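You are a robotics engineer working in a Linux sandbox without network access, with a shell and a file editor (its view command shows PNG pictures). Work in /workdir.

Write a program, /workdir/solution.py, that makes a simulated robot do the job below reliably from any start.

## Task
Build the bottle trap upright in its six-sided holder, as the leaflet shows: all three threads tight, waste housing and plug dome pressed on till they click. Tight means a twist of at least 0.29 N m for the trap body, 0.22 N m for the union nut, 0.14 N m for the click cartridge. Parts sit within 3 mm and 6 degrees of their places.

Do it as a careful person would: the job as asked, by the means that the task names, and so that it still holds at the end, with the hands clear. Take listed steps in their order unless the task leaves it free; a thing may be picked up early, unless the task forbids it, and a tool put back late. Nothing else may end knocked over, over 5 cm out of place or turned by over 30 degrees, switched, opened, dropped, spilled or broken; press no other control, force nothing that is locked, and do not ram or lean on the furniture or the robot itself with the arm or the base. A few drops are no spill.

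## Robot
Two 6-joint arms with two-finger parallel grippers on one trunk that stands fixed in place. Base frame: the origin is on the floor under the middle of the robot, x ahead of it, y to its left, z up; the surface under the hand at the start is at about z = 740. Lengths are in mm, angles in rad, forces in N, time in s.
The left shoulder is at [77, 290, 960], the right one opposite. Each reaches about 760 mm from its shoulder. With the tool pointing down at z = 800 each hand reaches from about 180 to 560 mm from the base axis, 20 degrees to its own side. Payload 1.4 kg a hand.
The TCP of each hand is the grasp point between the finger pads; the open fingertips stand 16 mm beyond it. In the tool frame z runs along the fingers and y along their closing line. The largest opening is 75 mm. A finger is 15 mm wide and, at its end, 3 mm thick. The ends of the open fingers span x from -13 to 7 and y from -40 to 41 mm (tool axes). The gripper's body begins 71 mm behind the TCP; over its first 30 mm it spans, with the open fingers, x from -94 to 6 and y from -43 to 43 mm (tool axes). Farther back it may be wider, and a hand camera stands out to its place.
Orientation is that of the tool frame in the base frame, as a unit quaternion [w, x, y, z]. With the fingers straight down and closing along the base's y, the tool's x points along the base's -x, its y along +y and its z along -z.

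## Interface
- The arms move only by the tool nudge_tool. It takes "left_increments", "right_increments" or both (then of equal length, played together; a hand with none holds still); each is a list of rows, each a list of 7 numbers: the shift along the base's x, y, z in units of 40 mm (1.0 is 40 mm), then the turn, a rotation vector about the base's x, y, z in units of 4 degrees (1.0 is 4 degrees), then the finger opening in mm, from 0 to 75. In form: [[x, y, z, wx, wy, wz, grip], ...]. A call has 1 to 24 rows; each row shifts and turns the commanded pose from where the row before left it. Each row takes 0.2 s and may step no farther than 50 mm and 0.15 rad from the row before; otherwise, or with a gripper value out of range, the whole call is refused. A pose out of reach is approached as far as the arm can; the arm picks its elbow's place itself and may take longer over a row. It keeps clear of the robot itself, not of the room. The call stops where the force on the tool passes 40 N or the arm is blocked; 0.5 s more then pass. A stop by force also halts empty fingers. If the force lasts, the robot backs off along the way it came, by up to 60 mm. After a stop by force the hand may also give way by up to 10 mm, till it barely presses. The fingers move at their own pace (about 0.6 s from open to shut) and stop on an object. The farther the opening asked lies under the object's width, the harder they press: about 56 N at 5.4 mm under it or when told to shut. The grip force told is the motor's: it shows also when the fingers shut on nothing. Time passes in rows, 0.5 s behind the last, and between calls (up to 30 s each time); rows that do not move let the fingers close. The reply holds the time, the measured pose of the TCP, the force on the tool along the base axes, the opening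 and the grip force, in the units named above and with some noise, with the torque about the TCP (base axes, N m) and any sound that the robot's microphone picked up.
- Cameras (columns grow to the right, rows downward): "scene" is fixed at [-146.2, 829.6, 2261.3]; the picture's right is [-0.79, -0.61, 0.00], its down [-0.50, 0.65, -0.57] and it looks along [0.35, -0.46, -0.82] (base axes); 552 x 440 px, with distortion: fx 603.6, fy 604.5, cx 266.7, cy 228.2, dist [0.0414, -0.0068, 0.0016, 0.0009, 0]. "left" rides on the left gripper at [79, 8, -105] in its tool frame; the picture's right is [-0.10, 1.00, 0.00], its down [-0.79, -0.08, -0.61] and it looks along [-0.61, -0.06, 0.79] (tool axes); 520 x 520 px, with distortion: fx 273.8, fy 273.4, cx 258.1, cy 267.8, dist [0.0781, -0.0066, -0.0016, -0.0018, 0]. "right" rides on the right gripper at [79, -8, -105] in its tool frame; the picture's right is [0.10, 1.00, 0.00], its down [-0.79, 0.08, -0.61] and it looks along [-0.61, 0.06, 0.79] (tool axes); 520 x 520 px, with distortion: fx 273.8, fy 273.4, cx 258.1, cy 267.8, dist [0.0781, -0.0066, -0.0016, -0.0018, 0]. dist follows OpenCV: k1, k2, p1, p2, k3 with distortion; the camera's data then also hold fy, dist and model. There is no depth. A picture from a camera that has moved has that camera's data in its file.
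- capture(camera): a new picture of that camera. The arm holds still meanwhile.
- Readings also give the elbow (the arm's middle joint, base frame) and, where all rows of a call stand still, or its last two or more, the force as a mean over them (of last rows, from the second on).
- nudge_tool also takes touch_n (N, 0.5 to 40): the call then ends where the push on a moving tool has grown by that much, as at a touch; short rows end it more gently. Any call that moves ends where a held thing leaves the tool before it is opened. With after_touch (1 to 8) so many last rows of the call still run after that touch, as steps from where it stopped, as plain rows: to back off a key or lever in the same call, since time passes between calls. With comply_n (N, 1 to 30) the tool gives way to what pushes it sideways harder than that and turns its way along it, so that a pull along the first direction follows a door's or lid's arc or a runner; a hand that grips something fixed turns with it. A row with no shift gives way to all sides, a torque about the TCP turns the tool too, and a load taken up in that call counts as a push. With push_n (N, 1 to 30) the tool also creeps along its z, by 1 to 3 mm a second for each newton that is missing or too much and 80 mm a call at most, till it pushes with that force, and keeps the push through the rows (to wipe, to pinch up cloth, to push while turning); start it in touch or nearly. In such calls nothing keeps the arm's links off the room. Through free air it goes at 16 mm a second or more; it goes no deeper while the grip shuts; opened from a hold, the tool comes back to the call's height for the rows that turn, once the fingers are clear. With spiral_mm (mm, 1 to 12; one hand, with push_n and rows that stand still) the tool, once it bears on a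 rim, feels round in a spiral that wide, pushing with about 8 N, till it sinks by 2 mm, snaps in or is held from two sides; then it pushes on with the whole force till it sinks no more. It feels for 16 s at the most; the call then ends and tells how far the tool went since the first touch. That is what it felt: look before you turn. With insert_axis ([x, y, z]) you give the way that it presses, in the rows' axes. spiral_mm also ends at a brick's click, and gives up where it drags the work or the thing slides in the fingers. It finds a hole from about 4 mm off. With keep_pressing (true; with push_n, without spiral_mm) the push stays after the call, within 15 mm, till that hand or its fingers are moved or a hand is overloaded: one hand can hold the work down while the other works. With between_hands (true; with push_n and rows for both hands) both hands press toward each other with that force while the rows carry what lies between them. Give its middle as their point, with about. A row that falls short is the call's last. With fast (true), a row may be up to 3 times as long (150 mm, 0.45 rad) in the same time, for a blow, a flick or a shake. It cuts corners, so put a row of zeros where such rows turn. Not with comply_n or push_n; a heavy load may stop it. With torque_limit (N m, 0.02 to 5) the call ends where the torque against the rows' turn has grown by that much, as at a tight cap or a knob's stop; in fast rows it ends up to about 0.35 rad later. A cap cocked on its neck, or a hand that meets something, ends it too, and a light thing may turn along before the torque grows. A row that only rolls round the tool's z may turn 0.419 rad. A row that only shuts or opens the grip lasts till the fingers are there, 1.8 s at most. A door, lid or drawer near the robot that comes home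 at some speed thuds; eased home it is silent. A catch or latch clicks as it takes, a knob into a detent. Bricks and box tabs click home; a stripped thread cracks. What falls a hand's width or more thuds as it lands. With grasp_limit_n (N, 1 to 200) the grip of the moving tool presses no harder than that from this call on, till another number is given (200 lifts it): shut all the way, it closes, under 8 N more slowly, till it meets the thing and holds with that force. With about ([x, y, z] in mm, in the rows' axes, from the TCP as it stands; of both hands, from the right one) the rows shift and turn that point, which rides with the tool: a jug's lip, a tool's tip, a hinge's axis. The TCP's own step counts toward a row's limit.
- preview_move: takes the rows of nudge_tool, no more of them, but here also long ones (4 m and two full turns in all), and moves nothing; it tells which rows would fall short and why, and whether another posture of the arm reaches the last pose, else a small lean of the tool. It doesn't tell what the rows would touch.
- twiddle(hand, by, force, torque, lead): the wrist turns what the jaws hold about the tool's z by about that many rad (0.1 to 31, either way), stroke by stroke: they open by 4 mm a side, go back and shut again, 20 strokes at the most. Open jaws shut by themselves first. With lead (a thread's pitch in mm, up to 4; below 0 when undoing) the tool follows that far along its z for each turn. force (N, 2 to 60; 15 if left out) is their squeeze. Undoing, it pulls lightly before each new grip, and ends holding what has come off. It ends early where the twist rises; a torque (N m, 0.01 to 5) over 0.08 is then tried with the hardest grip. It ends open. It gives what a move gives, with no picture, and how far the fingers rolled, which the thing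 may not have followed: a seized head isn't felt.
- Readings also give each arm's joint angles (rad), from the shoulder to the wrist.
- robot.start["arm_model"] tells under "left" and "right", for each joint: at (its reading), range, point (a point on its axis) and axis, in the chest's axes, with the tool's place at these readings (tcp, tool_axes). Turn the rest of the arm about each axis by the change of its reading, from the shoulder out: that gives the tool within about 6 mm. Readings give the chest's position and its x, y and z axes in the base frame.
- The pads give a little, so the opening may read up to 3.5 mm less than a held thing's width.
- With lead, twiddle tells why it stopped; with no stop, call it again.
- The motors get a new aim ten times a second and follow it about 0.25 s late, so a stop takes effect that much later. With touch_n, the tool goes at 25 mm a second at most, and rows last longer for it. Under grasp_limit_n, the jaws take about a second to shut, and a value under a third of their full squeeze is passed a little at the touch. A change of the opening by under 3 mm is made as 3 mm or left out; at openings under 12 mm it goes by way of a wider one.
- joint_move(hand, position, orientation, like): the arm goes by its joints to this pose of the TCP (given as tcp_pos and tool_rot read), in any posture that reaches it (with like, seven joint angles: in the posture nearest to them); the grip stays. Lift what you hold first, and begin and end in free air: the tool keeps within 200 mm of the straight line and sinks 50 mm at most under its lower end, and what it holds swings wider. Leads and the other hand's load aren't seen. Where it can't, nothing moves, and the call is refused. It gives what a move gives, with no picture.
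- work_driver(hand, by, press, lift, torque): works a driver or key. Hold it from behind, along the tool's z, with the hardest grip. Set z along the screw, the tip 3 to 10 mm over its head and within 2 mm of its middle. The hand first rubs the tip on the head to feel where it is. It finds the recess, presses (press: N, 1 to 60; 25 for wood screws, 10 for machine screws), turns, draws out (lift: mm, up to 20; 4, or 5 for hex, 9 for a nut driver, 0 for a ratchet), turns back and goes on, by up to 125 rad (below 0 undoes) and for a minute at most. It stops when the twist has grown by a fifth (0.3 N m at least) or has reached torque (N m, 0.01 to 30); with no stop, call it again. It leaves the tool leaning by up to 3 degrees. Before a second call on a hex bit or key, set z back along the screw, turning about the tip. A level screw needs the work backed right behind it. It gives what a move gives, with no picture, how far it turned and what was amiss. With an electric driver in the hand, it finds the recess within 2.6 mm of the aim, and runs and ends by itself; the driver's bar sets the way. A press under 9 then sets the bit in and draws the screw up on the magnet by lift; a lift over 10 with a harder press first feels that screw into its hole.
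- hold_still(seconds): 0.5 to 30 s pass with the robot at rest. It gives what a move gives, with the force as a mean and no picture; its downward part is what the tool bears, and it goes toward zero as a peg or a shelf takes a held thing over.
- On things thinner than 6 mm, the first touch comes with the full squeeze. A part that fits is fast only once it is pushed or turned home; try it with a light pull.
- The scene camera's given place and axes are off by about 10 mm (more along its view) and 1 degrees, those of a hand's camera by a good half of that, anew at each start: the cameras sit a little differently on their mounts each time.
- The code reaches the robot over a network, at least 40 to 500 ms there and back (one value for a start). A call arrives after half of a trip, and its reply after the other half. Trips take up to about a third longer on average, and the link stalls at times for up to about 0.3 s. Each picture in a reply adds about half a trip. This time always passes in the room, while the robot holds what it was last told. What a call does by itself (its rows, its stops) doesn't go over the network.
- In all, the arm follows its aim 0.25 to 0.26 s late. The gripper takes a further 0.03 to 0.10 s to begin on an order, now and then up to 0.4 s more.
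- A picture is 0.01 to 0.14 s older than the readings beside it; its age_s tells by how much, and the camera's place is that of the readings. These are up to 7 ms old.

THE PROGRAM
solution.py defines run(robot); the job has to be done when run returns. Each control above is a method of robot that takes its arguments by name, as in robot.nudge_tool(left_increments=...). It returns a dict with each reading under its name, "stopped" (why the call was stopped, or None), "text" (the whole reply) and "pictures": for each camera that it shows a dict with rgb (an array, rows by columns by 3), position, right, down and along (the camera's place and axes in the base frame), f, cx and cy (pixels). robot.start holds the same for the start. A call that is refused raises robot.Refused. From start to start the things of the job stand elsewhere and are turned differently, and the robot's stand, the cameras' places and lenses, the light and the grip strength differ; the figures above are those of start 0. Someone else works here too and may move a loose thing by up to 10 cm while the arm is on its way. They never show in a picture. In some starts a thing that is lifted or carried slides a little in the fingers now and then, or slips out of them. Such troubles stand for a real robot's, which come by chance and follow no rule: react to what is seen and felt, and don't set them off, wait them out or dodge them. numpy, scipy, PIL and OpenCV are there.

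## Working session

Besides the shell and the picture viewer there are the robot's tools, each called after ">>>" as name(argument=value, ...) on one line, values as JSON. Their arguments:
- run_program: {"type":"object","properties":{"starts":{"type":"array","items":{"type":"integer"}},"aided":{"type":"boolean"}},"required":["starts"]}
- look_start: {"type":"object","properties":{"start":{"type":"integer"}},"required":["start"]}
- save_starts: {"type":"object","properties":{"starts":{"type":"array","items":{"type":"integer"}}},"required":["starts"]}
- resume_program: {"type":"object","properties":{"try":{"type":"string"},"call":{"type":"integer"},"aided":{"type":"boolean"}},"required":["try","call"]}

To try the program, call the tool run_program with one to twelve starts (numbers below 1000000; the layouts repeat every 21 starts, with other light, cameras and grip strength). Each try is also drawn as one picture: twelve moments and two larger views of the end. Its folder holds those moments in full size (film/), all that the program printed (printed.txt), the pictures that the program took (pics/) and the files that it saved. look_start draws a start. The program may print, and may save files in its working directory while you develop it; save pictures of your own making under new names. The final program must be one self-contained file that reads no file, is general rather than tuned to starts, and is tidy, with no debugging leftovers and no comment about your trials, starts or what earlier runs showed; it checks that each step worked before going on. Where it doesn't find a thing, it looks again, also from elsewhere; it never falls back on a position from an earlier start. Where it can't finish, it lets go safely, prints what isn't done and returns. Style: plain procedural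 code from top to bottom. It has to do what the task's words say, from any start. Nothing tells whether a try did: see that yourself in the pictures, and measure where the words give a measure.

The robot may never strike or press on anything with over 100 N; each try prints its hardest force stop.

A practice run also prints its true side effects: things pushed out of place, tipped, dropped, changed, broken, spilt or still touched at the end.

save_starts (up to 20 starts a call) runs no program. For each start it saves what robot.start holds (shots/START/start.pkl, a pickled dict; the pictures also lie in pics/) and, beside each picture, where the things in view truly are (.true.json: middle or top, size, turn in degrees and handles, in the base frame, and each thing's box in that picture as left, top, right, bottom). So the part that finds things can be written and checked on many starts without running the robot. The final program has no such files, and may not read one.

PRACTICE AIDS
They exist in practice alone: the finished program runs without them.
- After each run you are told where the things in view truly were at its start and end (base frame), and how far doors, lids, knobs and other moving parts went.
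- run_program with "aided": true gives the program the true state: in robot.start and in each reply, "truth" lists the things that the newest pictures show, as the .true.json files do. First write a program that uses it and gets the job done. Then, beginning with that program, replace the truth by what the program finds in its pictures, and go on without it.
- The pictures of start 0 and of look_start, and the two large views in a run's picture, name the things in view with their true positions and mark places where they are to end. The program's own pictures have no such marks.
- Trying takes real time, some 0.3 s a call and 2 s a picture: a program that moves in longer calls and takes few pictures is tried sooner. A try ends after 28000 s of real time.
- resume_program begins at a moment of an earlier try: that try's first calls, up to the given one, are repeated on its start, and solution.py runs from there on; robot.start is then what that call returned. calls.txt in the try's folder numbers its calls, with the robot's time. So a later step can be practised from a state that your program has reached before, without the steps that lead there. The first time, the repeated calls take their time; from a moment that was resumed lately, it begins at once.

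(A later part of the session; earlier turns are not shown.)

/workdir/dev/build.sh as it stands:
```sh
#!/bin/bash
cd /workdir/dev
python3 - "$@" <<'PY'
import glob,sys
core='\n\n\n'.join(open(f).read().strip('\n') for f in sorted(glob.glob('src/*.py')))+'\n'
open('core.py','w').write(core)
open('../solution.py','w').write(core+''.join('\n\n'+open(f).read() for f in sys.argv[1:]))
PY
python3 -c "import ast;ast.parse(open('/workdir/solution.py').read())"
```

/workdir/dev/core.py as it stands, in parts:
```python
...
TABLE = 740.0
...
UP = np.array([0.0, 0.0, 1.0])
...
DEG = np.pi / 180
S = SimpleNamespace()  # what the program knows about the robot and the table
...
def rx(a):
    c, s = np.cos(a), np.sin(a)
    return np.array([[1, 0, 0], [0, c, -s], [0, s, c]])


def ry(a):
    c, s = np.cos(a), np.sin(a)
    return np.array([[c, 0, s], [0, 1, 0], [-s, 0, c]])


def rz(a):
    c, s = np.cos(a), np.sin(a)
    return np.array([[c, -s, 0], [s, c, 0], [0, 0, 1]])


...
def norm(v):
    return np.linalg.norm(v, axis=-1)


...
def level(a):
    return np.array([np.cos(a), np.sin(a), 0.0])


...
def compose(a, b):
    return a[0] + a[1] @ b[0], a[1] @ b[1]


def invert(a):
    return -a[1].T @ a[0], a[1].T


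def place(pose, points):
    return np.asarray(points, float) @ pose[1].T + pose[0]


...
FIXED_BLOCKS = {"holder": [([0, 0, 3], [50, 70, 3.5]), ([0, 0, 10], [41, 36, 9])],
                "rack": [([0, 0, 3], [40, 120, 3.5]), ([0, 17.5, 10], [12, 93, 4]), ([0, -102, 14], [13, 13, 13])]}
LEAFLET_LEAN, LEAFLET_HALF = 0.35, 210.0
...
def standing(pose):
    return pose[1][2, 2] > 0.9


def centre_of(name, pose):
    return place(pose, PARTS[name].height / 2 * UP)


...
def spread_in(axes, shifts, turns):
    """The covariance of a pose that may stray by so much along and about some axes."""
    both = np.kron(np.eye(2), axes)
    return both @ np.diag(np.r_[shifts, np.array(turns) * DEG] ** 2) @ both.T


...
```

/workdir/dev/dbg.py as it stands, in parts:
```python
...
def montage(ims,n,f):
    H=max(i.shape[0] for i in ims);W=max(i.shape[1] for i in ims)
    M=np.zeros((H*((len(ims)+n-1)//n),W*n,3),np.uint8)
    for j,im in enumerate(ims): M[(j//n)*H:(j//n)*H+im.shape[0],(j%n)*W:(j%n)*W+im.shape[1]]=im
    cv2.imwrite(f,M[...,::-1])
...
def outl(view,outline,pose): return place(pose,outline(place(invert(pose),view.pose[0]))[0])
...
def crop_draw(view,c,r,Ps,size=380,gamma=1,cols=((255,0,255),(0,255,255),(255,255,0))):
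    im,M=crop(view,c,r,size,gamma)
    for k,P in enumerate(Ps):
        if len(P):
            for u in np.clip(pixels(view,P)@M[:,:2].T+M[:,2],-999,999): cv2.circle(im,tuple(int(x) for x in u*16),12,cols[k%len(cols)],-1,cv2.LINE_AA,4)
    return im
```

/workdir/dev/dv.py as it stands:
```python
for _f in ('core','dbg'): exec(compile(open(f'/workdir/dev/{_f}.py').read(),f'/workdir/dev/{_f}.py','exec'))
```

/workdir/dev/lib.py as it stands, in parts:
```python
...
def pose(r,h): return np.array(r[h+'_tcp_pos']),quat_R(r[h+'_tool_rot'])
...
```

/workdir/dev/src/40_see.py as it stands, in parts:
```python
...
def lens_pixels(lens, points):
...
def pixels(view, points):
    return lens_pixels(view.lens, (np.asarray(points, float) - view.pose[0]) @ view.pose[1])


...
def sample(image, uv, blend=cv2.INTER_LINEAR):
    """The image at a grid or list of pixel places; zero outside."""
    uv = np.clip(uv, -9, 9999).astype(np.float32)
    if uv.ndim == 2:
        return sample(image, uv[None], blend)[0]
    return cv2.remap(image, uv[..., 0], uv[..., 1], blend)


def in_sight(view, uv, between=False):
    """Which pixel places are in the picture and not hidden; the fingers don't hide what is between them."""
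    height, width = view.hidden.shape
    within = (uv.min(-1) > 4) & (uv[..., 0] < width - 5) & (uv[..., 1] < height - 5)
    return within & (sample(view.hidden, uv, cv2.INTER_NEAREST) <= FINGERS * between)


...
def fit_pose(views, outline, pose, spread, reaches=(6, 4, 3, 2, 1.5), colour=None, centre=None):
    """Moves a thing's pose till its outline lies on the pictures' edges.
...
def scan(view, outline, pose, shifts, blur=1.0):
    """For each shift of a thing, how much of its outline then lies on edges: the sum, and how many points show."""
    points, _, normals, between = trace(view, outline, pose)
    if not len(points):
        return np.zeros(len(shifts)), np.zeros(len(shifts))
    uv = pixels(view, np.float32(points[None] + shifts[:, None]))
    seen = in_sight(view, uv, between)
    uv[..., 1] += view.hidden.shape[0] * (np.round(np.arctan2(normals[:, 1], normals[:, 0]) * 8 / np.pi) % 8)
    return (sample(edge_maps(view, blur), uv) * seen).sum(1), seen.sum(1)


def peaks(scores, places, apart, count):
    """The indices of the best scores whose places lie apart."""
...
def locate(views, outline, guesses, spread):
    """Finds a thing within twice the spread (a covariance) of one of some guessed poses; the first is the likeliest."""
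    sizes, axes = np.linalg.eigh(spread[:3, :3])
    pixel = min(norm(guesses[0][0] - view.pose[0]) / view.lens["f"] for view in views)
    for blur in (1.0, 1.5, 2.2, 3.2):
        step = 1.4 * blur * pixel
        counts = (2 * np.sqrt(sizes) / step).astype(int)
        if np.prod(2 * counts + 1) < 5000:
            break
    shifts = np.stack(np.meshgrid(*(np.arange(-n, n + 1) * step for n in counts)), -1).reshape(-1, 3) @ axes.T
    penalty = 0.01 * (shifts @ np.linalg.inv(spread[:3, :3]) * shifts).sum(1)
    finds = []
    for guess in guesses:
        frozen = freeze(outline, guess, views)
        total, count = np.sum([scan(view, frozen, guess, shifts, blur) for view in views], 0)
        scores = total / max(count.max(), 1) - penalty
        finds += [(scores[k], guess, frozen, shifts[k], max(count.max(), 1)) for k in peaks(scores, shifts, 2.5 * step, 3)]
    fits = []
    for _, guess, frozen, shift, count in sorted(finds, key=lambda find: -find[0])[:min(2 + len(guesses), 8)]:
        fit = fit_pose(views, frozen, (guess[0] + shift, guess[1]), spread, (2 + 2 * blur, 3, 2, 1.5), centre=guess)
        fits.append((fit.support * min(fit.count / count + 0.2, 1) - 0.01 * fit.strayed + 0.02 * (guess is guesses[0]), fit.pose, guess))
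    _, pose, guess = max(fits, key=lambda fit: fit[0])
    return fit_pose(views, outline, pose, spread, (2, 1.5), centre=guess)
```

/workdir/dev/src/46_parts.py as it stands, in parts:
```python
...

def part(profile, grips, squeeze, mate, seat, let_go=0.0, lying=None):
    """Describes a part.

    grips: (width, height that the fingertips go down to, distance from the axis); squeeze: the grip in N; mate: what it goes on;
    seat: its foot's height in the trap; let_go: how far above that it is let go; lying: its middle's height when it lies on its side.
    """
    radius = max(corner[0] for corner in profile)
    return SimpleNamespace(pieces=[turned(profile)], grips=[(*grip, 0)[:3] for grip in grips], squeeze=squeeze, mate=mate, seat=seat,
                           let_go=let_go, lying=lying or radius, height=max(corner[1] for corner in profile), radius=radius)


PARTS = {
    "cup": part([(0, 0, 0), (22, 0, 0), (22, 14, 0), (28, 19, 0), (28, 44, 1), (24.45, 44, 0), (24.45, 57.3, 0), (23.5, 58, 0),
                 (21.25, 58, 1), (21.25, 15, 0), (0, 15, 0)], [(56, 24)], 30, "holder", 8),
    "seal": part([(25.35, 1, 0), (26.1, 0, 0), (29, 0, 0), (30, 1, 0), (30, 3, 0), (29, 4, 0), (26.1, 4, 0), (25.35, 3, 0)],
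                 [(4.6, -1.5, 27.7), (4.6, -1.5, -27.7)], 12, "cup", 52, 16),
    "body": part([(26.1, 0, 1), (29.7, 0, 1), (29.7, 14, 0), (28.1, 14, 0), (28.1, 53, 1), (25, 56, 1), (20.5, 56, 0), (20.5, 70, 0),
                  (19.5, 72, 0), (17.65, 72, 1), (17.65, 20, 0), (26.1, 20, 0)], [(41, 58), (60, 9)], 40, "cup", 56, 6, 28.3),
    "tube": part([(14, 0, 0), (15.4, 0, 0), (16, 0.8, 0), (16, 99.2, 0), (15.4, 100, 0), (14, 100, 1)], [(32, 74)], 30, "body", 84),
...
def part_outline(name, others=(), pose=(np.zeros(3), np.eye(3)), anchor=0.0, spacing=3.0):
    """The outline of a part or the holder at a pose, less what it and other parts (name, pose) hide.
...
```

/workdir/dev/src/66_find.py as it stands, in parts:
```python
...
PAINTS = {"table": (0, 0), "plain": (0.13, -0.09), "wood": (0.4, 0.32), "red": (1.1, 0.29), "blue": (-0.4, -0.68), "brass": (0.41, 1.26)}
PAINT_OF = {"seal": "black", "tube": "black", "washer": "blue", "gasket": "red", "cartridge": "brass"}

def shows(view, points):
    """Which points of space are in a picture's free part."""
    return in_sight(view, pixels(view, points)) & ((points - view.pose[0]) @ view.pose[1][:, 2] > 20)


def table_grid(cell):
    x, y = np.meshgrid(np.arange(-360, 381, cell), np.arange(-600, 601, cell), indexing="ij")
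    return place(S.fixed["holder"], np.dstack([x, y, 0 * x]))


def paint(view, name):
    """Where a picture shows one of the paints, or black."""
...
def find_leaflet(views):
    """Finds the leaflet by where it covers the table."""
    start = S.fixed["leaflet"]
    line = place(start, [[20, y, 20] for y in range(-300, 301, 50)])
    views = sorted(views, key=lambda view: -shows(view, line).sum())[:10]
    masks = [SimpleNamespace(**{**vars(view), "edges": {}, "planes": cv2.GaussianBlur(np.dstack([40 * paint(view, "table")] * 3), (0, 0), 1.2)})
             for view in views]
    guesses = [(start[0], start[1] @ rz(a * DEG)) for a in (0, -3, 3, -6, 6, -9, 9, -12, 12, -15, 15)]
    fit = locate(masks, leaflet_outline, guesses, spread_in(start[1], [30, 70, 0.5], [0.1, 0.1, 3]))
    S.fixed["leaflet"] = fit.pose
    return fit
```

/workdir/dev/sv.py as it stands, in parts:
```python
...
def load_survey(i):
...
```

View /workdir/dev/a.png

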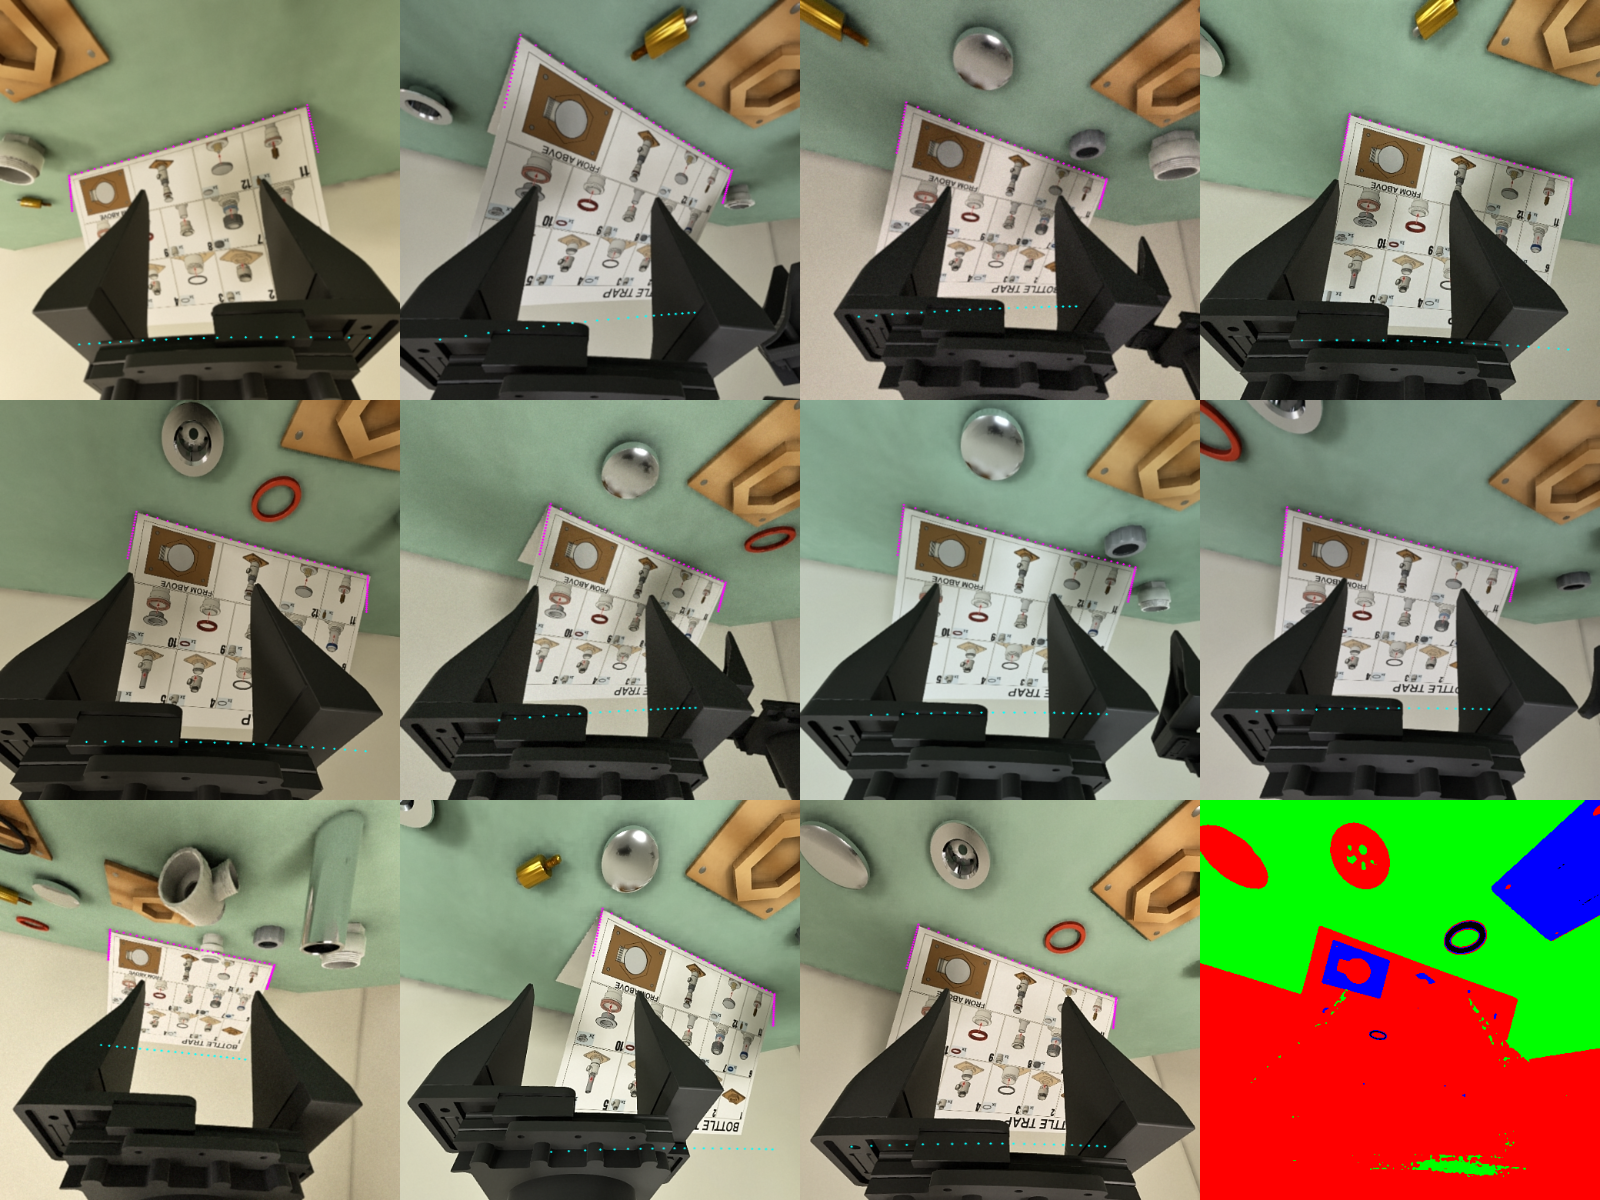

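```bash
cd /workdir/dev; python3 - <<'EOF'
import re
s=open('src/66_find.py').read()
s=s.replace('''for a in (0, -3, 3, -6, 6, -9, 9, -12, 12, -15, 15)]''','''for a in sorted(range(-20, 21, 4), key=abs)]''').replace("[:10]\n","[:8]\n")
s=s.replace('''    fit = locate(masks, leaflet_outline, guesses, spread_in(start[1], [30, 70, 0.5], [0.1, 0.1, 3]))
    S.fixed["leaflet"] = fit.pose
    return fit
''','''    S.fixed["leaflet"] = locate(masks, leaflet_outline, guesses, spread_in(start[1], [30, 75, 0.5], [0.1, 0.1, 3])).pose
''')
s+='''

def past_leaflet(view, points):
    """Which points the leaflet doesn't cover, seen from a camera."""
    page = invert(compose(S.fixed["leaflet"], (np.zeros(3), ry(LEAFLET_LEAN))))
    eye, points = place(page, view.pose[0]), place(page, points)
    crossing = eye + (points - eye) * (eye[0] / np.minimum(eye[0] - points[..., :1], -1e-6))
    return (points[..., 0] < 0) | (np.abs(crossing[..., 1]) > LEAFLET_HALF + 5)


def paint_spots(views, colour, height, radius, count):
    """The places at a height over the table that the pictures agree to be round patches of a paint."""
    cell = 5
    grid = table_grid(cell) + height * UP
    total, weights = 0, 1e-3
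    for view in views:
        sight = view.pose[0] - grid
        weight = shows(view, grid) * past_leaflet(view, grid) * (sight[..., 2] / norm(sight)) ** 2 * (300 / np.maximum(norm(sight), 250)) ** 2
        total, weights = total + weight * sample(paint(view, colour), pixels(view, grid)), weights + weight
    inner, outer = (cv2.GaussianBlur(np.float32(total / (weights + 0.1)), (0, 0), k * radius / cell) for k in (0.8, 1.6))
    scores, grid = (inner - outer).ravel(), grid.reshape(-1, 3)
    best = peaks(scores, grid, 1.6 * radius, count)
    return [grid[k] for k in best if scores[k] > 0.2 * scores.max() and scores[k] > 0.01]


def rest_poses(name, fallen):
    """The ways in which a part may rest on the table: lists of its turns, and its middle's height."""
    part, yaws = PARTS[name], np.arange(0, 360, 15) * DEG
    turns = yaws[:4] if name == "cup" else yaws if name == "body" else [0]
    upright = [([rz(yaw) @ rx(flip) for yaw in turns], part.height / 2) for flip in (0, np.pi)]
    lying = [([rz(yaw) @ rx(np.pi / 2 + part.slope) @ rz(roll) for yaw in yaws], part.lying) for roll in ((-0.25, np.pi + 0.25) if name == "body" else (0,))]
    if not fallen:
        return lying if name in ("body", "cartridge") else upright[:1]
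    return upright[:1 if name in ("seal", "tube", "gasket") else 2] * (name != "cartridge") + lying * (part.height > 15)


def ground_under(spot):
    """The height of the table, the rack's rails or the wooden plates at a spot."""
    tops = [TABLE + middle[2] + half[2] for name, blocks in FIXED_BLOCKS.items() for middle, half in blocks[:2]
            if (np.abs(place(invert(S.fixed[name]), spot) - middle)[:2] < np.add(half[:2], 3)).all()]
    return max([TABLE] + tops)


def best_views(views, spot, radius):
    """The few nearest pictures that show all of a spot from above."""
    ring = spot + radius * np.array([level(a) for a in np.arange(6)] + [UP])
    merits = [(shows(view, ring) & past_leaflet(view, ring)).mean() ** 3 * (view.pose[0] - spot)[2] / max(norm(view.pose[0] - spot), 200) ** 2
              for view in views]
    return [views[k] for k in np.argsort(merits)[::-1][:3] if merits[k] > 0.4 * max(merits)]


def fit_resting(views, name, spot, turns, height):
    """Fits a part that rests in one of some turns with its middle near a spot."""
    part = PARTS[name]
    middle = np.array([*spot[:2], ground_under(spot) + height])
    views = best_views(views, middle, part.radius)
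    if not views:
        return SimpleNamespace(score=0)
    lies, perched = not standing((0, turns[0] * np.sign(turns[0][2, 2]))), name == "cartridge"
    spread = spread_in(np.eye(3), [7, 7, 5 if perched else 2], [7 if perched else 2] * 2 + [8] if lies else [0.5, 0.5, 8 if len(turns) > 1 else 0.01])
    fit = locate(views, part_outline(name, anchor=part.height / 2, spacing=4), [(middle, R) for R in turns], spread)
    fit.score, fit.pose = fit.support - 0.005 * fit.strayed, (place(fit.pose, -part.height / 2 * UP), fit.pose[1])
    return fit


def find_parts(views, names, fallen=False):
    """Finds parts in pictures of the table, the clearest first, away from those that are known; gives the names of those not found."""
    finds, spots = [], {}
    for name in names:
        colour, part = PAINT_OF.get(name, "plain"), PARTS[name]
        for turns, height in rest_poses(name, fallen):
            key = colour, 22, 26, 10
            if name == "tube":
                key = (colour, part.height, 14, 4) if height > part.radius else ("plain", 16, 18, 10)
            elif colour != "plain":
                key = colour, 14, max(part.radius, 14), 3
            if key not in spots:
                spots[key] = paint_spots(views, *key)
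            for spot in spots[key]:
                if all(norm((spot - centre_of(other, pose))[:2]) > 15 for other, pose in S.places.items() if other not in names):
                    finds.append((fit_resting(views, name, spot, turns, height), name))
    missing, taken = list(names), []
    for fit, name in sorted(finds, key=lambda find: -find[0].score):
        if name in missing and fit.score > 0.35:
            middle, colour = centre_of(name, fit.pose), PAINT_OF.get(name, "plain")
            if all(norm((middle - at)[:2]) > 35 for at, its_colour in taken if its_colour == colour):
                S.places[name] = fit.pose
                missing.remove(name)
                taken.append((middle, colour))
    S.finds = finds
    return missing
'''
open('src/66_find.py','w').write(s)
s=open('src/46_parts.py').read()
s=s.replace("let_go=0.0, lying=None)","let_go=0.0, lying=None, slope=0.0)").replace("lying=lying or radius,","lying=lying or radius, slope=slope,").replace("56, 6, 28.3)","56, 6, 28.3, 0.04)")
open('src/46_parts.py','w').write(s)
EOF
./build.sh; cat > t4.py <<'EOF'
import sys
exec(open('sv.py').read().split("if __name__")[0])
for i in map(int,sys.argv[1:]):
    views,TP,T=load_survey(i); t=time.time(); views=[v for v in views if v.hand]
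    find_leaflet(views); t1=time.time(); miss=find_parts(views,list(PARTS)); out=[]
    for n in PARTS:
        c=centre_of(n,TP[n]); own=[f.score for f,m in S.finds if m==n and f.score and norm((centre_of(n,f.pose)-c)[:2])<12]
        rival=[f.score for f,m in S.finds if f.score and ((m==n)!=(norm((centre_of(m,f.pose)-c)[:2])<25))and(m==n or PAINT_OF.get(m)==PAINT_OF.get(n))]
        e=norm(centre_of(n,S.places[n])-c) if n in S.places else 999
        out.append('%s %.0f/%.0f%s'%(n[:3],100*max(own,default=0),100*max(rival,default=0),'' if e<4 else ' E%.0f'%e))
    b=np.arccos(np.clip(S.places['body'][1][:,2]@TP['body'][1][:,2],-1,1))/DEG,np.arccos(np.clip(S.places['body'][1][:,0]@TP['body'][1][:,0],-1,1))/DEG
    print(i,'|'.join(out),'b%.0f,%.0f'%b,'c',S.places['cartridge'][1][:,2],'%.0f+%.0fs'%(t1-t,time.time()-t1),len(S.finds),flush=True)
EOF
export OMP_NUM_THREADS=1; (python3 t4.py 0 1 2 3 4 > o1.txt 2>&1 & python3 t4.py 5 6 7 9 12 > o2.txt 2>&1; wait); cat o1.txt o2.txt
```

```text
0 cup 55/28 E5|sea 64/26|bod 64/26|tub 31/13 E999|was 58/0|nut 59/28|hou 56/28|gas 72/0|str 54/42|car 51/0 E10|dom 58/42 b1,1 c [ 0.74  0.67 -0.02] 3+59s 80
1 cup 57/31|sea 86/35|bod 69/28|tub 54/12|was 52/26|nut 63/32|hou 71/32|gas 66/8|str 61/38|car 53/0 E4|dom 56/38 b0,1 c [ 0.87 -0.49  0.01] 3+55s 83
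2 cup 65/30|sea 62/26|bod 58/21|tub 36/8|was 47/0|nut 45/27|hou 48/26|gas 59/6|str 53/37|car 47/0|dom 54/37 b1,1 c [-0.94  0.33  0.09] 3+58s 81
3 cup 49/31 E5|sea 0/17 E999|bod 59/32 E5|tub 39/11 E8|was 58/19 E5|nut 43/27 E6|hou 46/27 E8|gas 41/0 E6|str 55/32 E6|car 45/0 E6|dom 47/32 E6 b1,0 c [-0.98  0.21 -0.06] 3+63s 82
4 cup 71/30|sea 85/28|bod 65/21|tub 46/16|was 64/0|nut 50/33|hou 66/33|gas 56/11|str 56/45|car 55/0|dom 49/45 b0,1 c [-0.17 -0.99  0.02] 3+83s 82
5 cup 59/31|sea 73/12|bod 67/25|tub 0/15 E999|was 59/27|nut 56/34|hou 58/31|gas 45/0|str 65/40|car 47/0|dom 55/40 b1,1 c [ 0.96 -0.26 -0.01] 3+71s 83
6 cup 67/40|sea 80/26|bod 53/25|tub 38/4|was 77/27|nut 0/31 E999|hou 55/35|gas 60/0|str 67/40|car 60/0|dom 58/40 b1,151 c [ 0.78 -0.63  0.  ] 3+60s 82
7 cup 59/36|sea 81/8|bod 57/34|tub 41/16 E4|was 70/0|nut 47/29 E6|hou 65/28|gas 66/0|str 56/32|car 48/0|dom 58/36 b2,2 c [-0.94  0.28  0.21] 3+56s 80
9 cup 60/33|sea 0/10 E999|bod 46/28|tub 37/9 E5|was 55/19|nut 55/36|hou 58/31|gas 52/0|str 48/37|car 49/0|dom 50/37 b1,1 c [0.21 0.98 0.06] 3+76s 83
12 cup 55/31|sea 79/22|bod 53/23|tub 44/8|was 65/21|nut 0/27 E999|hou 69/31|gas 47/8|str 64/45|car 56/0|dom 53/45 b0,1 c [-1.    0.06 -0.03] 4+70s 83
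```

```bash
cd /workdir/dev; cat > t5.py <<'EOF'
import sys
exec(open('sv.py').read().split("if __name__")[0])
ims=[]
for i in map(int,sys.argv[1:]):
    views,TP,T=load_survey(i); views=[v for v in views if v.hand]; find_leaflet(views)
    for colour,height in (('plain',18),('black',100),('black',14)):
        grid = table_grid(5) + height * UP; total, weights = 0, 1e-3
        for view in views:
            sight = view.pose[0] - grid
            weight = shows(view, grid) * past_leaflet(view, grid) * (sight[..., 2] / norm(sight)) ** 2 * (300 / np.maximum(norm(sight), 250)) ** 2
            total, weights = total + weight * sample(paint(view, colour), pixels(view, grid)), weights + weight
        im=np.dstack([total/(weights+.1)*255]*3); im[...,2]=np.maximum(im[...,2],(weights<0.3)*120)
        im=cv2.resize(np.uint8(im[::-1,::-1]),None,fx=2,fy=2,interpolation=0)
        for n,p in TP.items():
            q=place(invert(S.fixed['holder']),centre_of(n,p)); cv2.putText(im,n[:2],(int((600-q[1])/2.5),int((380-q[0])/2.5)),0,.4,(255,0,0),1)
        ims.append(im)
montage(ims,3,'a.png')
import cProfile,pstats
cProfile.run("find_parts(views,list(PARTS))",'p.out'); pstats.Stats('p.out').sort_stats('cumtime').print_stats(16)
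EOF
python3 t5.py 3 5 6 12 | tail -22 | cut -c1-130
```

```text
   Ordered by: cumulative time
   List reduced from 248 to 16 due to restriction <16>

   ncalls  tottime  percall  cumtime  percall filename:lineno(function)
        1    0.000    0.000   67.728   67.728 {built-in method builtins.exec}
        1    0.000    0.000   67.728   67.728 <string>:1(<module>)
        1    0.001    0.001   67.728   67.728 /workdir/dev/core.py:1207(find_parts)
       83    0.007    0.000   66.397    0.800 /workdir/dev/core.py:1193(fit_resting)
       83    0.318    0.004   66.056    0.796 /workdir/dev/core.py:603(locate)
     1687    7.821    0.005   52.879    0.031 /workdir/dev/core.py:576(scan)
    16310    1.714    0.000   24.055    0.001 /workdir/dev/core.py:481(in_sight)
   161392   21.845    0.000   21.845    0.000 {method 'reduce' of 'numpy.ufunc' objects}
    16310    0.020    0.000   20.214    0.001 {method 'min' of 'numpy.ndarray' objects}
    32301    5.093    0.000   15.738    0.000 /workdir/dev/core.py:460(pixels)
    32301    9.023    0.000   10.190    0.000 /workdir/dev/core.py:450(lens_pixels)
     2139    0.042    0.000    7.909    0.004 /workdir/dev/core.py:742(outline)
      619    0.014    0.000    6.729    0.011 /workdir/dev/core.py:596(freeze)
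      472    0.234    0.000    5.917    0.013 /workdir/dev/core.py:528(fit_pose)
45601/35906    0.145    0.000    5.584    0.000 /workdir/dev/core.py:473(sample)
```

View /workdir/dev/a.png

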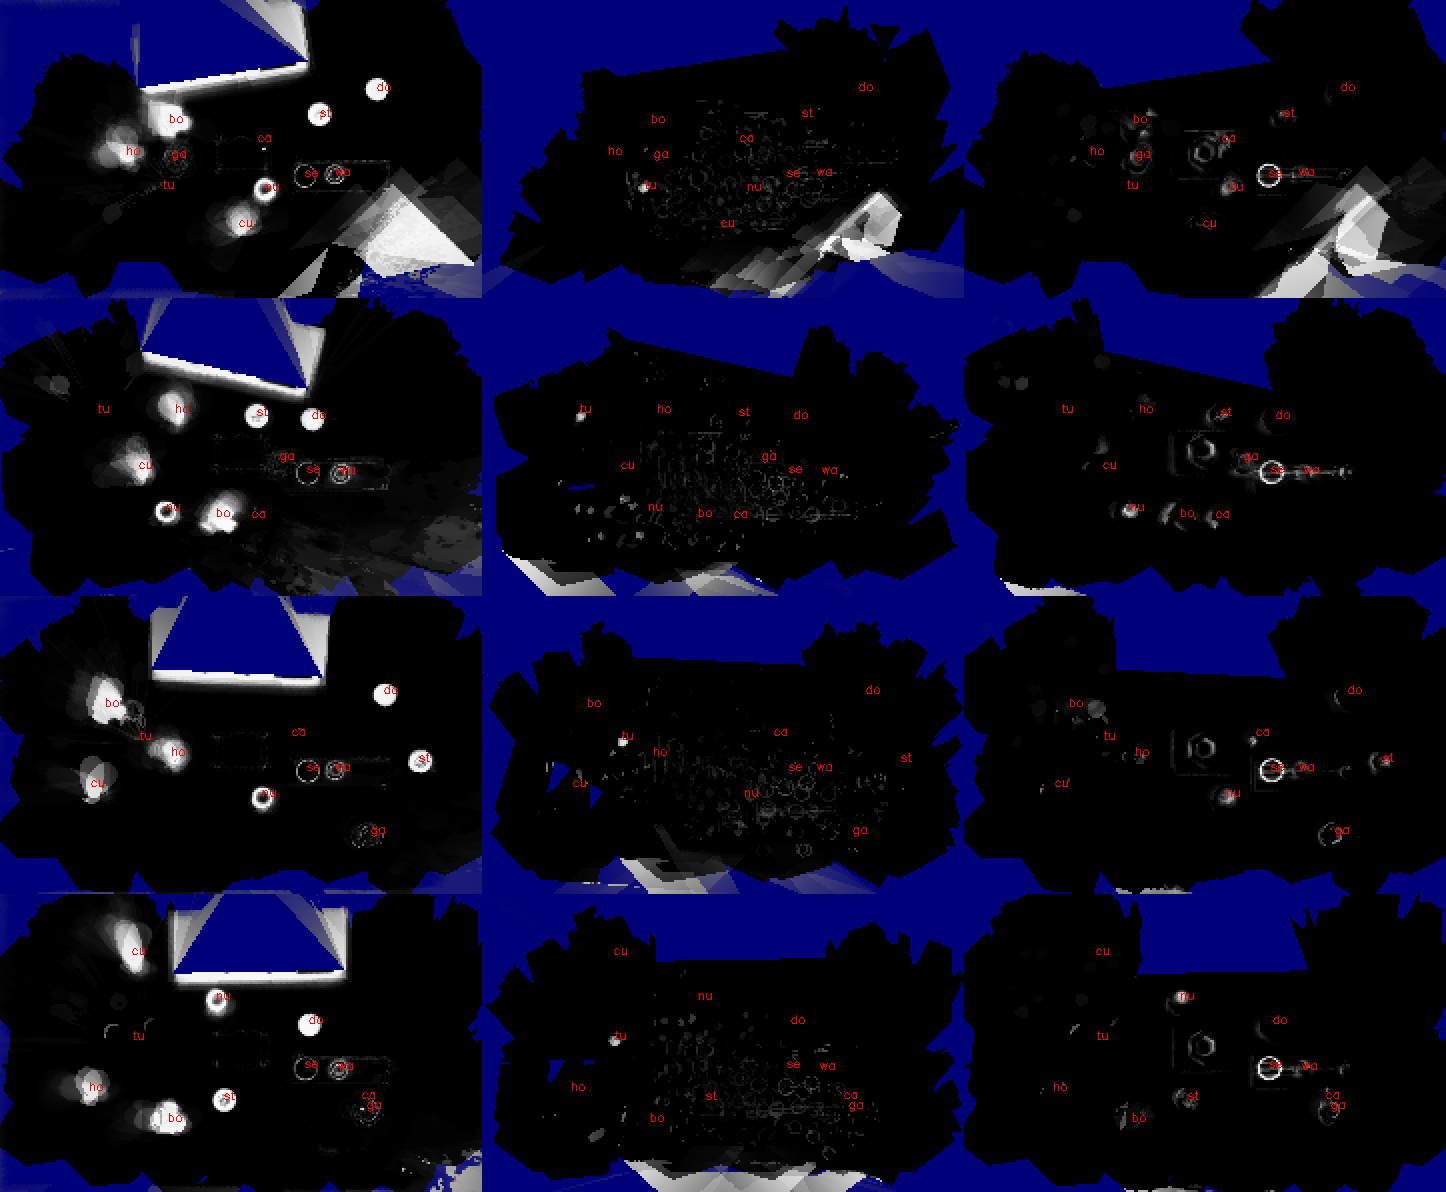

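```bash
cd /workdir/dev; python3 - <<'EOF'
s=open('src/40_see.py').read()
s=s.replace("within = (uv.min(-1) > 4) & (uv[..., 0] < width - 5) & (uv[..., 1] < height - 5)","within = (np.abs(uv[..., 0] - width / 2) < width / 2 - 5) & (np.abs(uv[..., 1] - height / 2) < height / 2 - 5)")
s=s.replace("uv = pixels(view, np.float32(points[None] + shifts[:, None]))","uv = lens_pixels(view.lens, np.float32((points - view.pose[0]) @ view.pose[1]) + np.float32(shifts @ view.pose[1])[:, None])")
s=s.replace("if np.prod(2 * counts + 1) < 5000:","if np.prod(2 * counts + 1) < min(5000, 15000 / len(guesses)):")
s=s.replace("""    uv = np.clip(uv, -9, 9999).astype(np.float32)
    if uv.ndim == 2:
        return sample(image, uv[None], blend)[0]
    return cv2.remap(image, uv[..., 0], uv[..., 1], blend)""","""    if uv.ndim == 2:
        return sample(image, uv[None], blend)[0]
    return cv2.remap(image, np.clip(uv.astype(np.float32), -9, 9999), None, blend)""")
open('src/40_see.py','w').write(s)
s=open('src/66_find.py').read()
a=s.index("def paint_spots"); b=s.index("def rest_poses")
s=s[:a]+'''def paint_spots(views, colour, height, radius, clear, count):
    """The places at a height over the table where the pictures agree on a ring of paint with none at the distance clear round it."""
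    cell = 5
    grid = table_grid(cell) + height * UP
    total, weights = 0, 0.1
    for view in views:
        sight = view.pose[0] - grid
        weight = shows(view, grid) * past_leaflet(view, grid) * (sight[..., 2] / norm(sight)) ** 2 * (300 / np.maximum(norm(sight), 250)) ** 2
        total, weights = total + weight * sample(paint(view, colour), pixels(view, grid)), weights + weight
    plan = cv2.GaussianBlur(np.float32(total / weights), (0, 0), 0.6)
    cells = np.dstack(np.indices(plan.shape)[::-1])
    ring, round_it = ([sample(plan, cells + r / cell * level(a)[:2]) for a in np.arange(12) * np.pi / 6] for r in (radius, clear))
    page = place(invert(S.fixed["leaflet"]), grid)
    free = ((page[..., 0] < -5) | (np.abs(page[..., 1]) > LEAFLET_HALF + 15)) & (np.abs(grid[..., :2] - [0, 0]).max(-1) > 0)
    scores = (free * (np.mean(ring, 0) - np.percentile(round_it, 75, 0))).ravel()
    grid = grid.reshape(-1, 3)
    return [grid[k] for k in peaks(scores, grid, 0.9 * clear, count) if scores[k] > max(0.25 * scores.max(), 0.05)]


'''+s[b:]
s=s.replace(" & (np.abs(grid[..., :2] - [0, 0]).max(-1) > 0)","").replace("free = ((page[..., 0] < -5) | (np.abs(page[..., 1]) > LEAFLET_HALF + 15))","free = (page[..., 0] < -5) | (np.abs(page[..., 1]) > LEAFLET_HALF + 15)")
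a=s.index("            key = colour, 22"); b=s.index("            if key not in spots")
s=s[:a]+'''            key = PATCHES.get(name, PATCHES["plain"]) if name != "tube" or height > part.radius else PATCHES["plain"]
'''+s[b:]
s=s.replace('''PAINT_OF = {"seal": "black", "tube": "black", "washer": "blue", "gasket": "red", "cartridge": "brass"}''','''# What gives a part away, as paint_spots takes it. The tube mirrors the table, but its mouth is dark.
PATCHES = {"plain": ("plain", 22, 17, 52, 9), "seal": ("black", 12, 27.5, 42, 3), "tube": ("black", 98, 5, 24, 4), "washer": ("blue", 14, 18, 36, 2),
           "gasket": ("red", 6, 25, 42, 2), "cartridge": ("brass", 14, 6, 32, 2)}''')
s=s.replace('colour, part = PAINT_OF.get(name, "plain"), PARTS[name]\n','part = PARTS[name]\n').replace('''middle, colour = centre_of(name, fit.pose), PAINT_OF.get(name, "plain")''','''middle, colour = centre_of(name, fit.pose), PATCHES.get(name, PATCHES["plain"])[0]''')
s=s.replace('''    fit = locate(views, part_outline(name, anchor=part.height / 2, spacing=4), [(middle, R) for R in turns], spread)
    fit.score, fit.pose = fit.support - 0.005 * fit.strayed, (place(fit.pose, -part.height / 2 * UP), fit.pose[1])
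''','''    outline = part_outline(name, anchor=part.height / 2, spacing=4)
    fit = locate(views, outline, [(middle, R) for R in turns], spread)
    alone = [fit_pose([view], outline, fit.pose, [2] * 3 + [DEG] * 3, (3, 1.5)) for view in views]
    fit.score = np.average([own.support for own in alone], weights=[own.count + 1 for own in alone]) - 0.005 * fit.strayed
    fit.pose = place(fit.pose, -part.height / 2 * UP), fit.pose[1]
''')
open('src/66_find.py','w').write(s)
EOF
sed -i 's/PAINT_OF.get(m)==PAINT_OF.get(n)/PATCHES.get(m)==PATCHES.get(n)/; s/if e<4/if e<7/' t4.py; ./build.sh
export OMP_NUM_THREADS=1; (python3 t4.py 0 1 2 3 4 5 6 7 8 9 > o1.txt 2>&1 & python3 t4.py 10 11 12 13 14 15 16 17 18 19 20 > o2.txt 2>&1; wait); cat o1.txt o2.txt
```

```text
0 cup 57/29|sea 94/58|bod 70/22|tub 32/13 E999|was 79/22|nut 61/28|hou 62/29|gas 76/0|str 72/50|car 59/0|dom 61/50 b1,1 c [-0.75 -0.66  0.01] 2+27s 73
1 cup 74/30|sea 93/38|bod 79/29|tub 59/22|was 67/18|nut 69/35|hou 76/34|gas 68/0|str 73/44|car 60/0|dom 62/44 b1,1 c [ 0.87 -0.49  0.01] 2+23s 75
2 cup 66/31|sea 89/24|bod 64/19|tub 44/8|was 63/0|nut 53/30|hou 0/26 E999|gas 61/0|str 56/38|car 53/0|dom 57/38 b1,1 c [-0.91  0.41 -0.02] 2+25s 73
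3 cup 64/35|sea 78/23|bod 61/24|tub 43/13 E8|was 66/0|nut 45/28|hou 50/28 E8|gas 47/14|str 63/34|car 47/0|dom 51/35 b1,1 c [-0.98  0.21 -0.06] 2+25s 74
4 cup 75/32|sea 88/22|bod 70/20|tub 53/21|was 65/0|nut 58/34|hou 70/34|gas 59/0|str 66/47|car 53/0|dom 56/47 b0,1 c [-0.17 -0.99  0.02] 2+23s 73
5 cup 75/32|sea 91/13|bod 72/26|tub 45/21|was 71/0|nut 66/36|hou 40/32|gas 46/0|str 70/45|car 57/0|dom 58/45 b1,1 c [ 0.96 -0.26  0.01] 2+24s 74
Traceback (most recent call last):
  File "/workdir/dev/t4.py", line 11, in <module>
    b=np.arccos(np.clip(S.places['body'][1][:,2]@TP['body'][1][:,2],-1,1))/DEG,np.arccos(np.clip(S.places['body'][1][:,0]@TP['body'][1][:,0],-1,1))/DEG
                        ~~~~~~~~^^^^^^^^
KeyError: 'body'
10 cup 78/32|sea 93/27|bod 71/31|tub 51/14|was 73/0|nut 64/33|hou 73/33|gas 67/0|str 66/34|car 58/0|dom 59/34 b0,0 c [-0.99 -0.16  0.  ] 2+24s 73
11 cup 74/34|sea 94/28|bod 66/26|tub 61/13|was 76/22|nut 60/29|hou 73/29|gas 60/0|str 72/44|car 59/0|dom 61/44 b1,1 c [ 0.99 -0.13 -0.01] 2+24s 74
12 cup 70/26|sea 92/25|bod 60/21|tub 59/7|was 66/0|nut 62/29|hou 70/28|gas 59/6|str 69/46|car 59/0|dom 56/46 b0,1 c [-1.    0.06 -0.02] 2+25s 74
13 cup 73/37|sea 93/31|bod 62/23|tub 49/18|was 78/24|nut 60/29|hou 64/26|gas 58/0|str 72/45|car 57/0|dom 39/45 b1,0 c [-0.06 -1.    0.01] 2+24s 75
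14 cup 75/35|sea 92/0|bod 66/30|tub 53/18|was 73/0|nut 61/31|hou 63/28|gas 61/0|str 70/38|car 56/0|dom 57/38 b1,1 c [ 0.99  0.11 -0.02] 2+26s 72
15 cup 75/33|sea 93/0|bod 73/25|tub 54/12|was 81/0|nut 63/32|hou 67/33|gas 73/0|str 64/40|car 55/0|dom 59/40 b1,1 c [ 0.91  0.42 -0.01] 2+27s 72
16 cup 69/33 E7|sea 88/19|bod 52/25 E7|tub 51/39 E7|was 79/0|nut 56/37|hou 70/30|gas 65/12|str 0/31 E999|car 52/0|dom 53/37 b1,1 c [-0.95 -0.31  0.04] 2+23s 74
17 cup 66/29|sea 91/27|bod 64/26|tub 50/6|was 71/17|nut 61/32|hou 59/29|gas 63/0|str 72/47|car 54/0|dom 55/47 b1,2 c [ 0.79  0.62 -0.01] 2+26s 75
18 cup 64/35|sea 95/27|bod 74/31|tub 60/9|was 82/0|nut 62/28|hou 77/35|gas 79/0|str 57/49|car 59/0|dom 57/49 b1,1 c [ 0.77 -0.64  0.01] 2+25s 74
19 cup 69/31|sea 87/26|bod 60/26|tub 53/11|was 65/0|nut 56/27|hou 68/29|gas 54/0|str 63/34|car 55/0|dom 53/34 b1,2 c [0.8 0.6 0. ] 2+25s 71
20 cup 81/28|sea 93/14|bod 66/35 E7|tub 49/24|was 85/0|nut 72/32|hou 76/28|gas 80/0 E7|str 77/49|car 68/0|dom 67/49 b0,1 c [ 0.8   0.6  -0.03] 2+26s 74
```

```bash
cd /workdir/dev; python3 - <<'EOF'
s=open('src/66_find.py').read()
s=s.replace('''    grid = grid.reshape(-1, 3)
    return [grid[k] for k in peaks(scores, grid, 0.9 * clear, count) if scores[k] > max(0.25 * scores.max(), 0.05)]
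''','''    grid, paints = grid.reshape(-1, 3), (free * plan ** 3).ravel() + 1e-9
    spots = [grid[k] for k in peaks(scores, grid, 0.9 * clear, count) if scores[k] > max(0.25 * scores.max(), 0.05)]
    for _ in range(3):
        spots = [np.average(grid, 0, paints * (norm(grid - spot) < 0.9 * clear)) for spot in spots]
    return spots
''')
open('src/66_find.py','w').write(s)
EOF
./build.sh; cat > t6.py <<'EOF'
import sys
exec(open('sv.py').read().split("if __name__")[0])
ims=[]
for a in sys.argv[1:]:
    i,n=a.split(':'); views,TP,T=load_survey(int(i)); views=[v for v in views if v.hand]; find_leaflet(views)
    c=centre_of(n,TP[n]); sp=paint_spots(views,*PATCHES.get(n,PATCHES['plain'])); s=min(sp,key=lambda s:norm(s-c)); print(a,len(sp),s-c)
    for turns,h in rest_poses(n,False):
        f=fit_resting(views,n,s,turns,h); print('  ',f.score, f.score and (f.support,f.strayed,centre_of(n,f.pose)-c))
    vs=best_views(views,c,PARTS[n].radius)
    ims+=[crop_draw(v,c,80,[outl(v,part_outline(n),f.pose)] if f.score else [],300) for v in vs]+[np.zeros((300,300,3),np.uint8)]*(3-len(vs))
montage(ims,6,'a.png')
EOF
python3 t6.py 0:tube 2:housing 6:body 16:strainer 13:dome 5:housing 3:nut 3:tube
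```

```text
0:tube 4 [ 1.75  0.23 48.  ]
   0.32712133224768253 (np.float64(0.3130759208086297), np.float64(0.12561365413347658), array([ 1.46,  0.95, -0.45]))
2:housing 9 [ 8.94  5.58 -2.5 ]
   0.6755586682149265 (np.float64(0.5102340198117072), np.float64(4.192430007563651), array([-0.98,  2.2 , -2.74]))
6:body 9 [  68.15 -173.83   -6.1 ]
   0.17849388968338853 (np.float64(0.18462527333959772), np.float64(4.25379925554299), array([  75.8 , -181.24,    2.86]))
   0.18236878519851343 (np.float64(0.1878081478147738), np.float64(3.1059183367817704), array([  75.5 , -166.38,    2.02]))
16:strainer 9 [352.88  86.83  11.  ]
   0.30671678629873056 (np.float64(0.3119698279045284), np.float64(7.916951512898203), array([355.81,  83.7 ,  -5.48]))
13:dome 9 [-8.35 -0.11 11.  ]
   0.397652477327493 (np.float64(0.38038287407985044), np.float64(2.1298385558323436), array([-2.17, -2.88,  2.12]))
5:housing 9 [ 9.7   0.93 -2.5 ]
   0.5774464303487842 (np.float64(0.5871020160447606), np.float64(3.0482688160001894), array([-0.07,  3.23, -1.96]))
3:nut 9 [ 2.42 -0.24 10.  ]
   0.4506698203241904 (np.float64(0.42875766659313436), np.float64(0.4422962777532225), array([ 5.75, -2.63, -0.54]))
3:tube 4 [ 5.61 -1.84 48.  ]
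   0.44666343499455385 (np.float64(0.44036711840485215), np.float64(0.7384058120265203), array([ 6.46, -1.64, -1.29]))
```

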